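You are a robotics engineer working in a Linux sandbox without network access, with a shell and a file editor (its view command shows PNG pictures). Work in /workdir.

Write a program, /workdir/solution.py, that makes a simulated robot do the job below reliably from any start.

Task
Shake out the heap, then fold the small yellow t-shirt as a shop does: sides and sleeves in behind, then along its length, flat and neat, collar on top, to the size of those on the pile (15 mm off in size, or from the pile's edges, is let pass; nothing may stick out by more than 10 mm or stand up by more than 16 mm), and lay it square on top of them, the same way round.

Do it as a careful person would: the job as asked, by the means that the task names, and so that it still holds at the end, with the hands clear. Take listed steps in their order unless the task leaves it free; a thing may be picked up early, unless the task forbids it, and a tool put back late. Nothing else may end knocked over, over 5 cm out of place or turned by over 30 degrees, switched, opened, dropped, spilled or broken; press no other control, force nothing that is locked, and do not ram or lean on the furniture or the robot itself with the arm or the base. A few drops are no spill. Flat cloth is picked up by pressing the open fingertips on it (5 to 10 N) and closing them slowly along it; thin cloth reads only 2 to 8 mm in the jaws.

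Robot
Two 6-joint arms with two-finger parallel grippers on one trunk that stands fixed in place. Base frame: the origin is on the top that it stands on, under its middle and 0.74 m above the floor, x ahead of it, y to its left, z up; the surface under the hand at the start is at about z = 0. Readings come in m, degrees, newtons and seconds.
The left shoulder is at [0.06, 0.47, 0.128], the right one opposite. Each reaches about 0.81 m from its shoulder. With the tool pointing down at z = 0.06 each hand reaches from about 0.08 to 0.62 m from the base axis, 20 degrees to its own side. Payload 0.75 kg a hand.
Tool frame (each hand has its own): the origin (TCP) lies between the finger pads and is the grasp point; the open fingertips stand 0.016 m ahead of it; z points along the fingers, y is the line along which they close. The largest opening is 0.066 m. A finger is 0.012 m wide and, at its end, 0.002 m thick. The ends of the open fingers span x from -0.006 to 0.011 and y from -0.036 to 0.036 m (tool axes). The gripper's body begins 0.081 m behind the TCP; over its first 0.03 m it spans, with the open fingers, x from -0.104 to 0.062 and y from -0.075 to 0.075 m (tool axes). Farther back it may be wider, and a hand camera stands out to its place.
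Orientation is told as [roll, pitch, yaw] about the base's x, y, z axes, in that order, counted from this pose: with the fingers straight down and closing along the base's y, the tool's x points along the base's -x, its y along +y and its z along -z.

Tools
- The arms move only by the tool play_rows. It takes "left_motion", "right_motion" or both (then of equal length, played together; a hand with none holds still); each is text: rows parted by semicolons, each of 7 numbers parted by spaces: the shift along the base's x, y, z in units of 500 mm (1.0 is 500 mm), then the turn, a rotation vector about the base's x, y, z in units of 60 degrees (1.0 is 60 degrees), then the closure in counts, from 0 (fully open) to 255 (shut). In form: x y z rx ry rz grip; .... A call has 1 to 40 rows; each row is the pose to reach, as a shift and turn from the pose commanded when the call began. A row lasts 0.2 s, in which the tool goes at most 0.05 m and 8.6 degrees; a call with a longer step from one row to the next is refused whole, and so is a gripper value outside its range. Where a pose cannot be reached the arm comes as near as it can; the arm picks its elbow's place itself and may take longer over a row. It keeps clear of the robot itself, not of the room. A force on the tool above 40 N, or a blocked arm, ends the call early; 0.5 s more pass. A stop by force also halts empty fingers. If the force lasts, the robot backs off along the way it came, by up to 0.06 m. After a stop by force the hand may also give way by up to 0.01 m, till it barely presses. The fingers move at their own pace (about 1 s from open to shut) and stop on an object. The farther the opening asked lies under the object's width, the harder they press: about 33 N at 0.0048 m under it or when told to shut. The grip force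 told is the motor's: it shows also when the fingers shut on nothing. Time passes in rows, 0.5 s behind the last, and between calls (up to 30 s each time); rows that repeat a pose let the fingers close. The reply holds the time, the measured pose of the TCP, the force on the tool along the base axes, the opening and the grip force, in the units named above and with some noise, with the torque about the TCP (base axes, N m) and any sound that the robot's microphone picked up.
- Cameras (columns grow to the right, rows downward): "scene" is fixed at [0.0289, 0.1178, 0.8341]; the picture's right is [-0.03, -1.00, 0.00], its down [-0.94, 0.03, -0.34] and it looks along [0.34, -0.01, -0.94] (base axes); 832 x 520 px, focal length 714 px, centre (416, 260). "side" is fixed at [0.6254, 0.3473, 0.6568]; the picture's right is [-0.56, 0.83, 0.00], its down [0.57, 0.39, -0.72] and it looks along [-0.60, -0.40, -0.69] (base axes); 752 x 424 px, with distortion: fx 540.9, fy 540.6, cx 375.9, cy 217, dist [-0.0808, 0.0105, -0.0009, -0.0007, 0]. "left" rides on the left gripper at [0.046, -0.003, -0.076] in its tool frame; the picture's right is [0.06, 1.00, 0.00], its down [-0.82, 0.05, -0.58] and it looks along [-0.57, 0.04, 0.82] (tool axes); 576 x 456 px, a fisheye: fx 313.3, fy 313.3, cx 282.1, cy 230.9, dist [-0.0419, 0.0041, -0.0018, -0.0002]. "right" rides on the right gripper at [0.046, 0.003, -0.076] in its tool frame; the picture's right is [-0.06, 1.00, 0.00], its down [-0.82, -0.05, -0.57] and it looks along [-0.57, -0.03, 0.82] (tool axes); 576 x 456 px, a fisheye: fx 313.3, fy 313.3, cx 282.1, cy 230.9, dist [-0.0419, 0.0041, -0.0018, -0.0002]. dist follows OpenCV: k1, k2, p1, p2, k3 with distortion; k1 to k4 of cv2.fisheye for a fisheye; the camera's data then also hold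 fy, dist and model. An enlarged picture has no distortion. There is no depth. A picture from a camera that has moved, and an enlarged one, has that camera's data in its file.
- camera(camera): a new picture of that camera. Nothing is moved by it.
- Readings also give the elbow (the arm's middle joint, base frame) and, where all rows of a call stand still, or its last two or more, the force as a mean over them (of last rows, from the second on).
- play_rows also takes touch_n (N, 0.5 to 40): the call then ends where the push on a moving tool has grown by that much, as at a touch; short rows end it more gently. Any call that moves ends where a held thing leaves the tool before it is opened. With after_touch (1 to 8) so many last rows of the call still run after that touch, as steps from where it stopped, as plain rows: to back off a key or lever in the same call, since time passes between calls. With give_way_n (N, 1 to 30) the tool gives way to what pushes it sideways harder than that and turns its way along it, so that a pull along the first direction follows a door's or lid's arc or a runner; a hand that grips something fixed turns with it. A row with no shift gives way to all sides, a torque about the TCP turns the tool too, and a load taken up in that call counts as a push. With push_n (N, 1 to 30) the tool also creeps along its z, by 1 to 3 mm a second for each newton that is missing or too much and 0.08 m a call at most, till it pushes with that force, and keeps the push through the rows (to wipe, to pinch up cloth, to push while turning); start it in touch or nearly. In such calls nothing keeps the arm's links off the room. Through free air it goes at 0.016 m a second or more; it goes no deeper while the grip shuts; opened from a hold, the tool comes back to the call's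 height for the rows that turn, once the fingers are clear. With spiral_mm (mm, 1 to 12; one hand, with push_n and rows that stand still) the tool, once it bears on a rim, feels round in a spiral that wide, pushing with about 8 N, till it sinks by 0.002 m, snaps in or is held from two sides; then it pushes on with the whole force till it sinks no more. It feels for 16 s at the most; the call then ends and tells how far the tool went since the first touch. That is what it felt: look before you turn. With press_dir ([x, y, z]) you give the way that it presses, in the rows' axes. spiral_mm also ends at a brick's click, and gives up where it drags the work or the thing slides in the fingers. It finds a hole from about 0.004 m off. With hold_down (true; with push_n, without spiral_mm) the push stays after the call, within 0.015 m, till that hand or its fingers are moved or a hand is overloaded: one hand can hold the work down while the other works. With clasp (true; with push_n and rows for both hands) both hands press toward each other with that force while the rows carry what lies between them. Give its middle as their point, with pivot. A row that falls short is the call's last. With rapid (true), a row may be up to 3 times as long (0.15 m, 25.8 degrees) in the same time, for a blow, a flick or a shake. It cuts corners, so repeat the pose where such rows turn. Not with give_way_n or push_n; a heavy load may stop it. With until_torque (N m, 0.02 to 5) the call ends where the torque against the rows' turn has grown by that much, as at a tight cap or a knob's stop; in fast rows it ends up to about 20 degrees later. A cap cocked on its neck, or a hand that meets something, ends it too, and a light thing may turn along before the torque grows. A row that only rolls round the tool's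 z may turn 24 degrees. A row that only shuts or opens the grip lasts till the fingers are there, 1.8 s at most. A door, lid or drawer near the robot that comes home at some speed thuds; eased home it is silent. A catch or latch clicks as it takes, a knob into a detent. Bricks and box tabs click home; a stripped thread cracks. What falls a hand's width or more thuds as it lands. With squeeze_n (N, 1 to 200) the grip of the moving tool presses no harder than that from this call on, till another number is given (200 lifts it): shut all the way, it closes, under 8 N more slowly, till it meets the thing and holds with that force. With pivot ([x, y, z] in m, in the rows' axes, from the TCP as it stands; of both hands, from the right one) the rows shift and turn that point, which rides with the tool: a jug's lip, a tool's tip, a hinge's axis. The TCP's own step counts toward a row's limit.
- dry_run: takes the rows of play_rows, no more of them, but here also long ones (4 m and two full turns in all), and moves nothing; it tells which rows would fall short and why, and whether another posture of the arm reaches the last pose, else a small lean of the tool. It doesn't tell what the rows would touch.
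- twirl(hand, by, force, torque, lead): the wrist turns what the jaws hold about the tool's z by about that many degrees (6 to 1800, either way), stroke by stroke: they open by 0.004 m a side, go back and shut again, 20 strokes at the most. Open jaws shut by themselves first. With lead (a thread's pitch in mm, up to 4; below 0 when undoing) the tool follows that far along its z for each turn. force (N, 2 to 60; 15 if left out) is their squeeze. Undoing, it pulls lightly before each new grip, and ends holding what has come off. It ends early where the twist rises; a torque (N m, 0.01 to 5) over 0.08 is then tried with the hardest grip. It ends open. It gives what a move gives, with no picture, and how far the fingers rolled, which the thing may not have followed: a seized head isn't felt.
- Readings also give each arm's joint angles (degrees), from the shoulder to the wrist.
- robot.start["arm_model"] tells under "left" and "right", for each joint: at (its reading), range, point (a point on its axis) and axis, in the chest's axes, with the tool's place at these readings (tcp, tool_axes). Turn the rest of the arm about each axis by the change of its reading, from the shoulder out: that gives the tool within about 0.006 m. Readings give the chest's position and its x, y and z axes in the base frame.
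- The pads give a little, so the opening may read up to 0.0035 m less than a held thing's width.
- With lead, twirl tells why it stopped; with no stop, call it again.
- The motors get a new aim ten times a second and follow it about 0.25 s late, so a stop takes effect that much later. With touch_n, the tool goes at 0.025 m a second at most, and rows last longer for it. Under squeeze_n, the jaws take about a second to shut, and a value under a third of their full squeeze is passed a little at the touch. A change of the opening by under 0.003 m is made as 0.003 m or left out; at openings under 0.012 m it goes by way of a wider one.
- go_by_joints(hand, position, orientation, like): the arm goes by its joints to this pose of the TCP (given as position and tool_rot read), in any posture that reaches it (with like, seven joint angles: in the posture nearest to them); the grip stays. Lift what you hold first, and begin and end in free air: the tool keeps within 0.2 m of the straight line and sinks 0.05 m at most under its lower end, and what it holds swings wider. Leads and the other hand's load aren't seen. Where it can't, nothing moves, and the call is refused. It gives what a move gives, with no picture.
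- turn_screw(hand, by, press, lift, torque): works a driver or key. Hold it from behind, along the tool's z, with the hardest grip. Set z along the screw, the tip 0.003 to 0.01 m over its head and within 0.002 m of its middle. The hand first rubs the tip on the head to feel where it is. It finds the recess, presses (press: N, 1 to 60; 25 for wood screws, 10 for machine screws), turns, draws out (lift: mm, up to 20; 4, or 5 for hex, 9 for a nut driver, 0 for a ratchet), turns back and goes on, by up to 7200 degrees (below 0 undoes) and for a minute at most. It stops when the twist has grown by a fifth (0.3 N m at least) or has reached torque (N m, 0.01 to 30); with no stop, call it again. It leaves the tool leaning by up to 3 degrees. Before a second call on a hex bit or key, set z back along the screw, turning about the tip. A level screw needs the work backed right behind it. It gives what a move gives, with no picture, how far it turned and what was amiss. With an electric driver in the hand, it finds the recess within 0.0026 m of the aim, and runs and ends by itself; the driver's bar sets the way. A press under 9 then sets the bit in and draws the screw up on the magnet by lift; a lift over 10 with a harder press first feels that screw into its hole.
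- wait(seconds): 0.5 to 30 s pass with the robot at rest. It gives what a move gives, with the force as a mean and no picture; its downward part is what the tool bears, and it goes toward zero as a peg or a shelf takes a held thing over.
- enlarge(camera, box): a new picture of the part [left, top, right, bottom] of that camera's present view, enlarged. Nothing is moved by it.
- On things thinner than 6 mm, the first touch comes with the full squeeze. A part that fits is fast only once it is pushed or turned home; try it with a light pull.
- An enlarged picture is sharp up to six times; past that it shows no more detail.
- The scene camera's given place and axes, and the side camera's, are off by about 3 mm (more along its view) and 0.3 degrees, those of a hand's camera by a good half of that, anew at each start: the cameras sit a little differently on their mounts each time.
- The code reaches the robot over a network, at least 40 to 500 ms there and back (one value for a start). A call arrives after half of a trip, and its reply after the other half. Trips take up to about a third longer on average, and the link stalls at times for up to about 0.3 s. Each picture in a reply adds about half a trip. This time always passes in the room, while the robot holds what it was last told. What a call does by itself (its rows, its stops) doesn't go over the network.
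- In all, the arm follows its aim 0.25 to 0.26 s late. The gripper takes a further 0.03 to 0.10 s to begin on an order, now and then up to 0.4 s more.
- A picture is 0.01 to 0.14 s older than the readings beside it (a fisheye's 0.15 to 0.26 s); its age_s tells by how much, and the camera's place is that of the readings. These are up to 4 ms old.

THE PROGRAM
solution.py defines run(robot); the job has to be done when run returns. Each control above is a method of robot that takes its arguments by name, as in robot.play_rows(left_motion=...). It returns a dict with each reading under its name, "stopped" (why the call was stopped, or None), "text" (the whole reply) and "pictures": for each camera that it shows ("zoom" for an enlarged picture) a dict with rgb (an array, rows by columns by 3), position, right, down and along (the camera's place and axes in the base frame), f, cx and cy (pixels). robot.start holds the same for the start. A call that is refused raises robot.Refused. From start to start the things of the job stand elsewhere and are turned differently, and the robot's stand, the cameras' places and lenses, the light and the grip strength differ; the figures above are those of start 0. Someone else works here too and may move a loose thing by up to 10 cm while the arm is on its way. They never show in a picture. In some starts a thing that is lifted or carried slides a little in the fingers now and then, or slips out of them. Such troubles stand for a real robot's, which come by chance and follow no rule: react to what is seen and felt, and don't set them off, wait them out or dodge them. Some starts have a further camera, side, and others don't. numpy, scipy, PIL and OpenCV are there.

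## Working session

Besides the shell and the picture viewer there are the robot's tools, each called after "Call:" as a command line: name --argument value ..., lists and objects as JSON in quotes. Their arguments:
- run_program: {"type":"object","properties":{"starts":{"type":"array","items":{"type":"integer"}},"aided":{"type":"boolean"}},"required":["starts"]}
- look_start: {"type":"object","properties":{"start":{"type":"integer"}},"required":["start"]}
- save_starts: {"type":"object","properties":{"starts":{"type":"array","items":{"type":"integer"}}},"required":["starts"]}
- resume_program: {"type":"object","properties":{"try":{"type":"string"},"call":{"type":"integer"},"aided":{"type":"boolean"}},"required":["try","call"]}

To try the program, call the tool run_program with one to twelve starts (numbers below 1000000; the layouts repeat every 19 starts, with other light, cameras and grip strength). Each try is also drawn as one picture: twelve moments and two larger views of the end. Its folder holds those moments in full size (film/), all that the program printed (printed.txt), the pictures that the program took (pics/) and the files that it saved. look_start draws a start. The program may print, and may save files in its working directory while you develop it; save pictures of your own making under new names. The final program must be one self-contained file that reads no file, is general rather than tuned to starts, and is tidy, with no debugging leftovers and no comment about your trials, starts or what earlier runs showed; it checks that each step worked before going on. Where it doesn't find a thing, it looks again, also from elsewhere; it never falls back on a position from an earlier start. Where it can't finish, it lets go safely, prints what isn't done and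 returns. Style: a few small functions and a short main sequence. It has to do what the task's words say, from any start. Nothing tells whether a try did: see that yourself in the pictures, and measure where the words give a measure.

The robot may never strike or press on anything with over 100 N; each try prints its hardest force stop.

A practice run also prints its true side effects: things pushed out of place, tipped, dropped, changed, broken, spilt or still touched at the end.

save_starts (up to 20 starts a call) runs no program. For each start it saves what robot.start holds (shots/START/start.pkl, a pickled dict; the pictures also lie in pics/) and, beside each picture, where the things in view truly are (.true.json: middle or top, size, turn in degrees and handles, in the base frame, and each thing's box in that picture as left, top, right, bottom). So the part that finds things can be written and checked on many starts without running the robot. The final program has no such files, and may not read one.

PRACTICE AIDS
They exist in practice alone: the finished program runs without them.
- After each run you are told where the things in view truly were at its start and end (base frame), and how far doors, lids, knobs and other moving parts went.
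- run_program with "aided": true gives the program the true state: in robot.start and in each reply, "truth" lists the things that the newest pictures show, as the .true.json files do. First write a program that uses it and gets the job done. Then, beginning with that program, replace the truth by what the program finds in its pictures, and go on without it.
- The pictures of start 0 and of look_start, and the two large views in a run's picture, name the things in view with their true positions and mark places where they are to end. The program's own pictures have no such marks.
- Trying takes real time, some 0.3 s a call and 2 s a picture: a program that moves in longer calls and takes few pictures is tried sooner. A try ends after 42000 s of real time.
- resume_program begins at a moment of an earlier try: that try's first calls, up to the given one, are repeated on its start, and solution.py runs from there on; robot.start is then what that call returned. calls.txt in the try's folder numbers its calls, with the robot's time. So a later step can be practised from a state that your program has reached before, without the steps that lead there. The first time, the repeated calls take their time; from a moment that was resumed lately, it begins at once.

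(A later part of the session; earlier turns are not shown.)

View /workdir/dev/m.png

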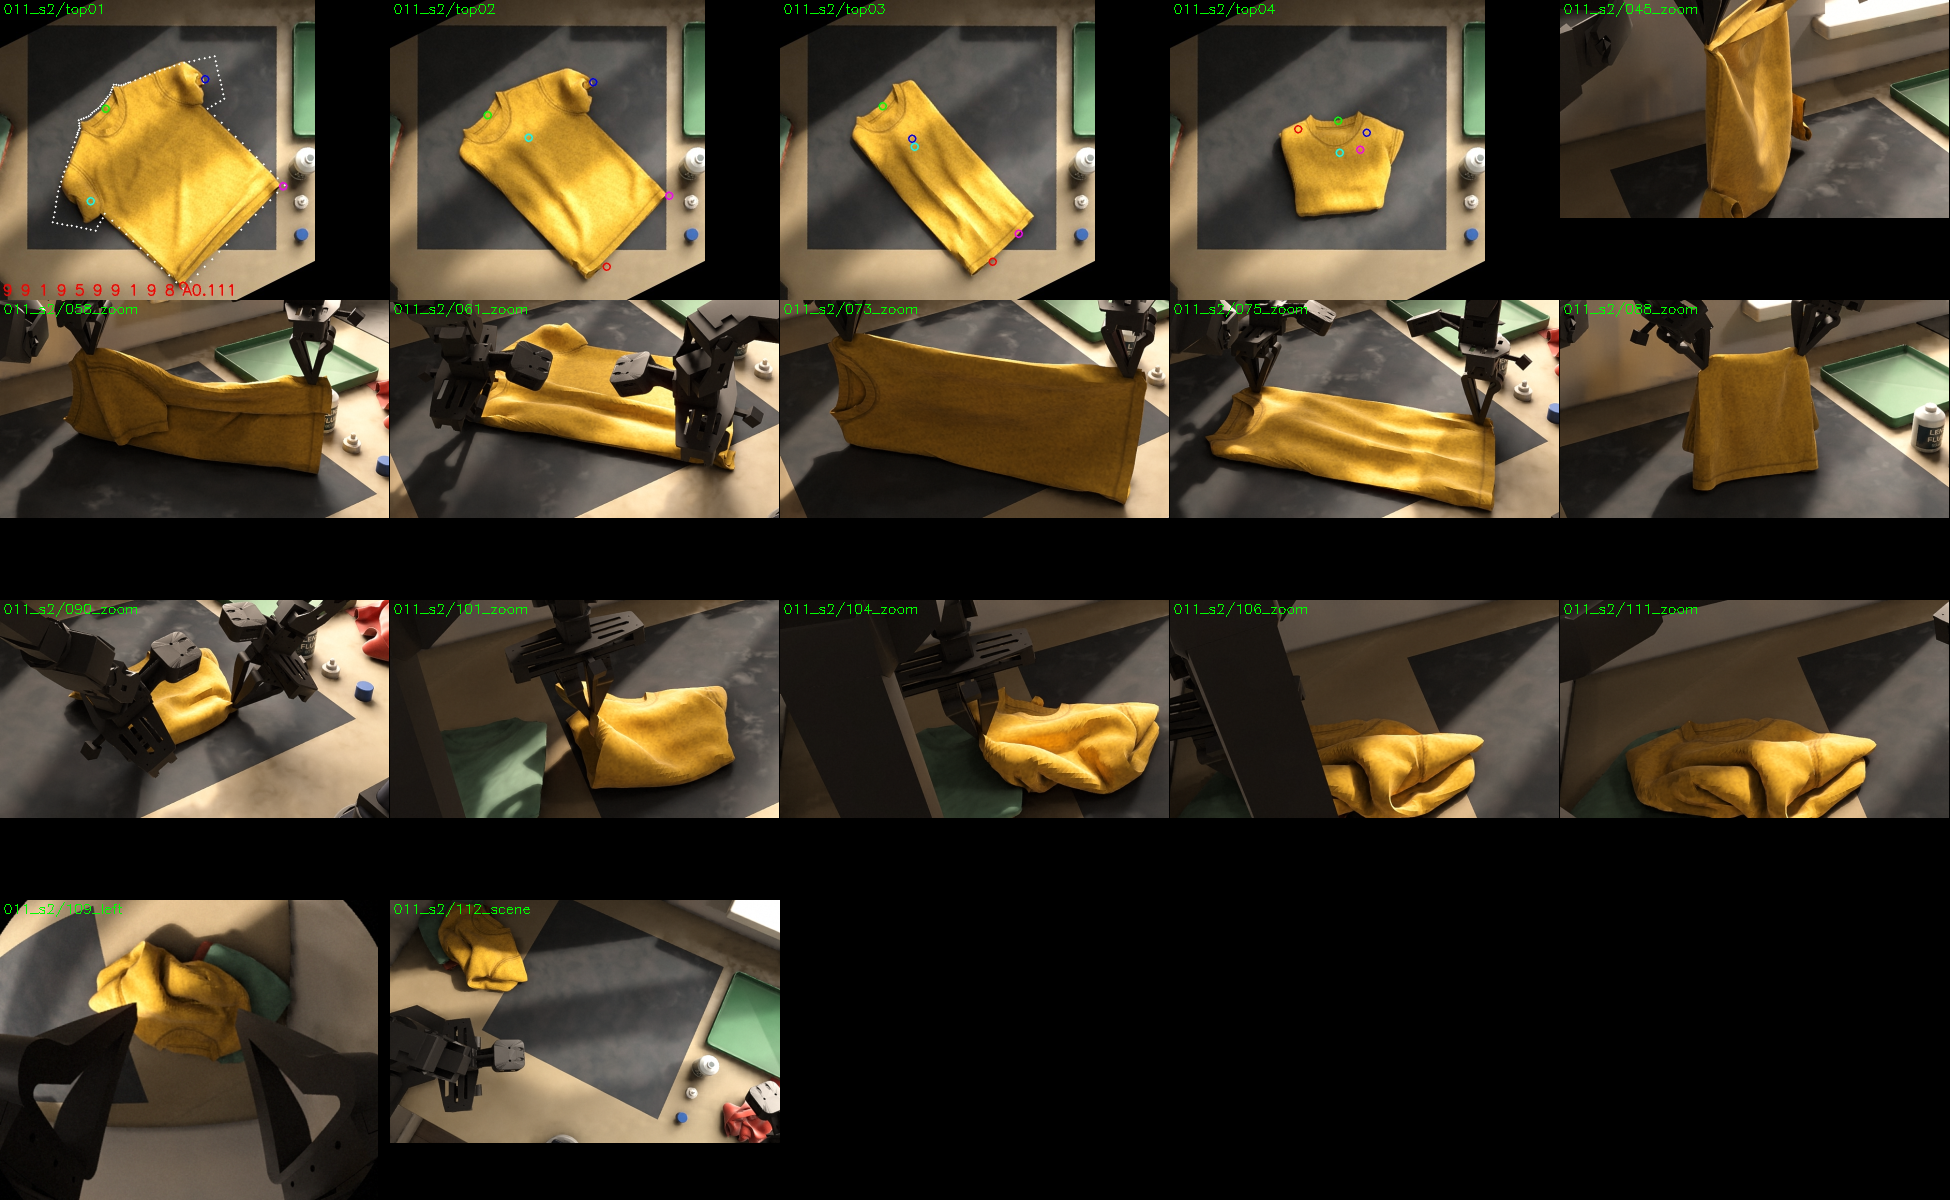

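```bash
cd /workdir && cat dev/core.py
```

```text
import cv2
import numpy as np
from scipy import ndimage, optimize
from scipy.spatial.transform import Rotation as Rot

HANDS = ('left', 'right')
SIDE = {'left': 1, 'right': -1}
DOWN = np.array([0.0, 0.0, -1.0])
TIP = 0.016                      # fingertips ahead of the TCP
UPPER, FORE, HAND = 0.306, 0.30, 0.20
JAWS = 0.066


class Mishap(Exception):
    """A step did not go as planned."""


# ---------------------------------------------------------------- geometry

def unit(v):
    return np.asarray(v, float) / (np.linalg.norm(v, axis=-1, keepdims=True) + 1e-12)


def dist(a, b):
    return np.linalg.norm(np.subtract(a, b), axis=-1)


def heading(v):
    return np.degrees(np.arctan2(v[1], v[0]))


def toward(deg):
    return np.array([np.cos(np.radians(deg)), np.sin(np.radians(deg))])


def near_angle(deg, to, period=360):
    return to + (deg - to + period / 2) % period - period / 2


def placed(frame, points):
    """Points given as (ahead, left) in a frame (x, y, heading), in the base frame."""
    return np.asarray(points) @ [toward(frame[2]), toward(frame[2] + 90)] + frame[:2]


def within(frame, points):
    return (np.asarray(points) - frame[:2]) @ np.transpose([toward(frame[2]), toward(frame[2] + 90)])


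def dotted(corners, gap=0.01):
    return np.vstack([np.linspace(a, b, max(1, round(dist(a, b) / gap)), endpoint=False)
                      for a, b in zip(corners[:-1], corners[1:])])


# ---------------------------------------------------------------- arms

def spot(xy, z, yaw, tilt=(0, 0)):
    """A waypoint: the fingertips' place, the yaw, and the way the fingers lean (degrees along x, y)."""
    return np.array([xy[0], xy[1], z, yaw, tilt[0], tilt[1]], float)


def tilted(tilt):
    return Rot.from_rotvec(np.asarray(tilt) @ [[0, -1, 0], [1, 0, 0]], degrees=True)


class Arms:
    """Moves the fingertips along waypoints, leaning the tool outward as far as the reach needs."""

    def __init__(self, robot):
        self.robot, self.reading = robot, robot.start
        self.shoulder = {h: np.add(robot.start['chest position'], robot.start['arm_model'][h]['point'][1])
                         for h in HANDS}
        self.gap = {h: JAWS for h in HANDS}
        self.pose, self.spot = {}, {}
        for h in HANDS:
            self.take_reading(h)

    def take_reading(self, h):
        p, rot = np.array(self.reading[h + '_position']), Rot.from_euler('xyz', self.reading[h + '_tool_rot'], True)
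        z = rot.apply(DOWN)
        tilt = unit(z[:2]) * np.degrees(np.arccos(min(1, -z[2])))
        yaw = (tilted(tilt).inv() * rot).as_rotvec(degrees=True)[2]
        tips = p + TIP * z
        self.pose[h], self.spot[h] = (p, rot), spot(tips, tips[2], near_angle(yaw, self.azimuth(h, p)), tilt)

    def azimuth(self, h, xy):
        return heading(xy[:2] - self.shoulder[h][:2])

    def radius(self, h, xy):
        return dist(xy[:2], self.shoulder[h][:2])

    def pose_at(self, h, w):
        rots = tilted(w[4:] + np.arange(0, 100, 0.5)[:, None] * toward(self.azimuth(h, w)))
        z = rots.apply(DOWN)
        wrist = w[:3] - (HAND + TIP) * z - self.shoulder[h]
        d = np.linalg.norm(wrist, axis=1)
        rise = np.arcsin(wrist[:, 2] / d) + np.arccos(np.minimum(1, (UPPER ** 2 + d ** 2 - FORE ** 2) / (2 * UPPER * d)))
        elbow = UPPER * np.c_[unit(wrist[:, :2]) * np.cos(rise)[:, None], np.sin(rise)]
        beyond = np.maximum(0, d - 0.585)
        k = np.argmin(beyond + ((unit(wrist - elbow) * z).sum(1) < -0.5))
        return w[:3] - TIP * z[k] - beyond[k] * unit(wrist[k]), rots[k] * Rot.from_euler('z', w[3], True)

    def play(self, rows, **options):
        """rows: for each hand a list of (waypoint, opening)."""
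        empty = all(self.gap[h] for h in rows) or 'push_n' in options
        for first in range(0, len(next(iter(rows.values()))), 40):
            motions = {}
            for h in rows:
                (p0, rot0), lines = self.pose[h], []
                for self.spot[h], self.gap[h] in rows[h][first:first + 40]:
                    p, rot = self.pose[h] = self.pose_at(h, self.spot[h])
                    numbers = [*(p - p0) / 0.5, *(rot * rot0.inv()).as_rotvec(degrees=True) / 60]
                    lines.append(' '.join(f'{v:.5f}' for v in numbers) + f' {255 * (1 - self.gap[h] / JAWS):.0f}')
                motions[h + '_motion'] = '; '.join(lines)
            self.reading = self.robot.play_rows(**motions, **options)
            if self.reading['stopped'] or 'out of reach' in self.reading['text']:
                for h in rows:
                    self.take_reading(h)
            if self.reading['stopped'] and not (empty and 'left the tool' in self.reading['stopped']):
                raise Mishap(self.reading['stopped'])

    def move(self, ways, step=0.045, gap=None, **options):
        """ways: for each hand as many waypoints; step: the longest row, for all legs or leg by leg."""
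        rows = {h: [self.spot[h]] for h in ways}
        most = np.radians(24 if options.get('rapid') else 8)
        for leg, longest in enumerate(np.broadcast_to(step, len(next(iter(ways.values()))))):
            for n in range(1, 80):
                lines = {h: np.linspace(rows[h][-1], ways[h][leg], n + 1) for h in ways}
                poses = [[self.pose_at(h, w) for w in lines[h]] for h in ways]
                if all(dist(a[0], b[0]) <= longest and (b[1] * a[1].inv()).magnitude() <= most
                       for line in poses for a, b in zip(line, line[1:])):
                    break
            for h in ways:
                rows[h].extend(lines[h][1:])
        self.play({h: [(w, self.gap[h] if gap is None else gap) for w in rows[h][1:]] for h in ways}, **options)

    def jump(self, h, w):
        p, rot = self.pose[h] = self.pose_at(h, w)
        self.spot[h] = w
        self.reading = self.robot.go_by_joints(hand=h, position=p.tolist(), orientation=rot.as_euler('xyz', True).tolist())

    def holds(self, h):
        return 0.0008 < self.reading[h + '_grip_width'] and self.gap[h] == 0


PARK = {'left': spot((0.2, 0.36), 0.2, -40), 'right': spot((0.2, -0.3), 0.2, 50)}


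def raised(w, z):
    return spot(w, z, w[3], w[4:])


def park(arms, hands=HANDS):
    arms.move({h: [raised(arms.spot[h], max(0.12, arms.spot[h][2])), PARK[h]] for h in hands})
    for h in hands:
        arms.jump(h, PARK[h])


def level(arms, h, w):
    """The waypoint, leant and if need be turned so that both fingertips meet the table together."""
    def uneven(choice):
        return abs(arms.pose_at(h, choice)[1].apply([0, 1, 0])[2])
    swing = near_angle(arms.azimuth(h, w), w[3], 180) - w[3]
    choices = [spot(w, w[2], yaw, w[4:] + lean * toward(yaw)) for yaw in w[3] + swing * np.linspace(0, 1, 7)
               for lean in sorted(range(-35, 36, 5), key=abs)]
    return next((c for c in choices if uneven(c) < 0.06), w)


def pinch(arms, spots, gap=0.04, force=6):
    """Press the open fingertips on the cloth and shut them."""
    spots = {h: level(arms, h, raised(w, 0.003)) for h, w in spots.items()}
    arms.move({h: [raised(w, 0.12), raised(w, 0.03), w] for h, w in spots.items()}, step=[0.048, 0.045, 0.015], gap=gap)
    for _ in range(3):
        arms.play({h: [(w, arms.gap[h])] * 2 + [(w, 0)] for h, w in spots.items()}, push_n=force)
        if not arms.reading['stopped']:
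            break
    if not all(map(arms.holds, spots)):
        raise Mishap('the fingers caught no cloth')


# ---------------------------------------------------------------- seeing

def project(cam, points):
    d = np.asarray(points, float) - cam['position']
    x, y, z = d @ cam['right'], d @ cam['down'], d @ cam['along']
    if cam.get('model') == 'fisheye':
        r = np.hypot(x, y) + 1e-9
        a = np.arctan2(r, z)
        s = a * np.polyval([*cam['dist'][::-1], 1], a * a) / r
    else:
        s = 1 / np.maximum(z, 1e-3)
    return np.stack([cam['f'] * x * s + cam['cx'], cam['f'] * y * s + cam['cy']], -1)


MAP_CORNER, MAP_SIZE = np.array([0.70, 0.62]), (860, 660)      # a plan of the table, 1 mm a pixel


def to_map(xy):
    return (MAP_CORNER - xy)[..., ::-1] * 1000


def from_map(uv):
    return MAP_CORNER - np.asarray(uv)[..., ::-1] / 1000


GRID = from_map(np.dstack(np.meshgrid(*map(np.arange, MAP_SIZE))))
ON_MAT = (np.abs(GRID - [0.405, 0.085]) < [0.215, 0.24]).all(-1)


def plan_view(cam, z, grid=GRID):
    uv = project(cam, np.dstack([grid, np.full(grid.shape[:2], z)]))
    return cv2.remap(cam['rgb'], uv.astype('f4'), None, cv2.INTER_LINEAR)


def sample(plan, xy):
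    return ndimage.map_coordinates(plan, np.moveaxis(to_map(xy), -1, 0)[::-1], order=1, mode='nearest')


def yellow(rgb, plain):
    """The largest yellow patch; paler and overexposed cloth counts where the ground is plain grey."""
    r, g, b = cv2.GaussianBlur(rgb, (0, 0), 1).astype('f4').transpose(2, 0, 1)
    tint = (np.minimum(r, g) - b) / (np.maximum(r, g) + 12) * ((g > 0.45 * r) & (g < 1.1 * r))
    sure = tint > 0.38
    maybe = sure | plain & ((tint > 0.24) | (r > 240) & (tint > 0.07))
    maybe = cv2.morphologyEx(maybe.astype('u1'), cv2.MORPH_OPEN, np.ones((3, 3)))
    n, parts = cv2.connectedComponents(cv2.morphologyEx(maybe, cv2.MORPH_CLOSE, np.ones((5, 5))))
    sizes = np.bincount(parts[sure & (parts > 0)], minlength=n)
    return ndimage.binary_fill_holes((parts == np.argmax(sizes)) & (sizes.max() > 2000))


class Patch:
    """A shape on the table: its outline, and the distance from it (negative inside)."""

    def __init__(self, mask):
        self.area = mask.sum() / 1e6
        self.middle = GRID[mask].mean(0)
        self.outline = from_map(max(cv2.findContours(mask.astype('u1'), cv2.RETR_EXTERNAL, cv2.CHAIN_APPROX_NONE)[0], key=len)[:, 0])
        self.field = (ndimage.distance_transform_edt(~mask) - ndimage.distance_transform_edt(mask)) / 1000

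    def off(self, xy):
        return sample(self.field, xy)

    def nearest(self, xy):
        return self.outline[np.argmin(dist(self.outline, xy))]

    def tip(self, score, inset=0.016):
        """A point just inside the outline where the score is highest."""
        end = self.outline[np.argmax(score)]
        return end + inset * unit(GRID[(dist(GRID, end) < 0.035) & (self.field < 0)].mean(0) - end)


# The left half of the flat shirt as (ahead, left) from the top of its collar.
NECK, PEAK, SHOULDER, CUFF_TOP = (-0.011, 0), (0, 0.05), (-0.042, 0.125), (-0.105, 0.232)
CUFF_LOW, ARMPIT, HEM = (-0.178, 0.184), (-0.168, 0.147), (-0.385, 0.145)
HALF = {'collar': dotted([NECK, (-0.008, 0.03), PEAK, (-0.012, 0.06), (-0.02, 0.077)], 0.005),
        'shoulder': dotted([(-0.02, 0.077), SHOULDER, (-0.07, 0.18)]),
        'sleeve': dotted([(-0.07, 0.18), CUFF_TOP, CUFF_LOW, ARMPIT]),
        'side': dotted([ARMPIT, HEM], 0.02),
        'hem': dotted([HEM, (HEM[0], 0)], 0.02)}
PARTS = {(name, s): points * [1, s] for s in (1, -1) for name, points in HALF.items()}
SHIRT = np.vstack(list(PARTS.values()))
AROUND = dotted([(0.015, 0), (0.02, 0.06), (-0.03, 0.15), (-0.1, 0.26), (-0.2, 0.195), (-0.2, 0.17), (-0.41, 0.17), (-0.41, 0)], 0.02)
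AROUND = np.vstack([AROUND, AROUND * [1, -1]])


def fit_shirt(patch):
    """The frame in which the flat shirt best matches the outline, and how much of each part matches."""
    def misfit(angle):
        origins = patch.outline[::6] - placed(np.array([0, 0, angle]), NECK)
        on, around = (patch.off(origins[:, None] + placed(np.array([0, 0, angle]), p)) for p in (SHIRT, AROUND))
        cost = np.minimum(abs(on), 0.015).mean(1) + np.clip(0.008 - around, 0, 0.025).mean(1)
        return cost.min(), *origins[np.argmin(cost)], angle
    first = min(map(misfit, range(-180, 180, 4)))[1:]
    frame = optimize.least_squares(lambda f: patch.off(placed(f, SHIRT)), first, loss='cauchy', f_scale=0.004,
                                   x_scale=[0.01, 0.01, 3]).x
    return frame, {part: np.mean(abs(patch.off(placed(frame, points))) < 0.01) for part, points in PARTS.items()}
```

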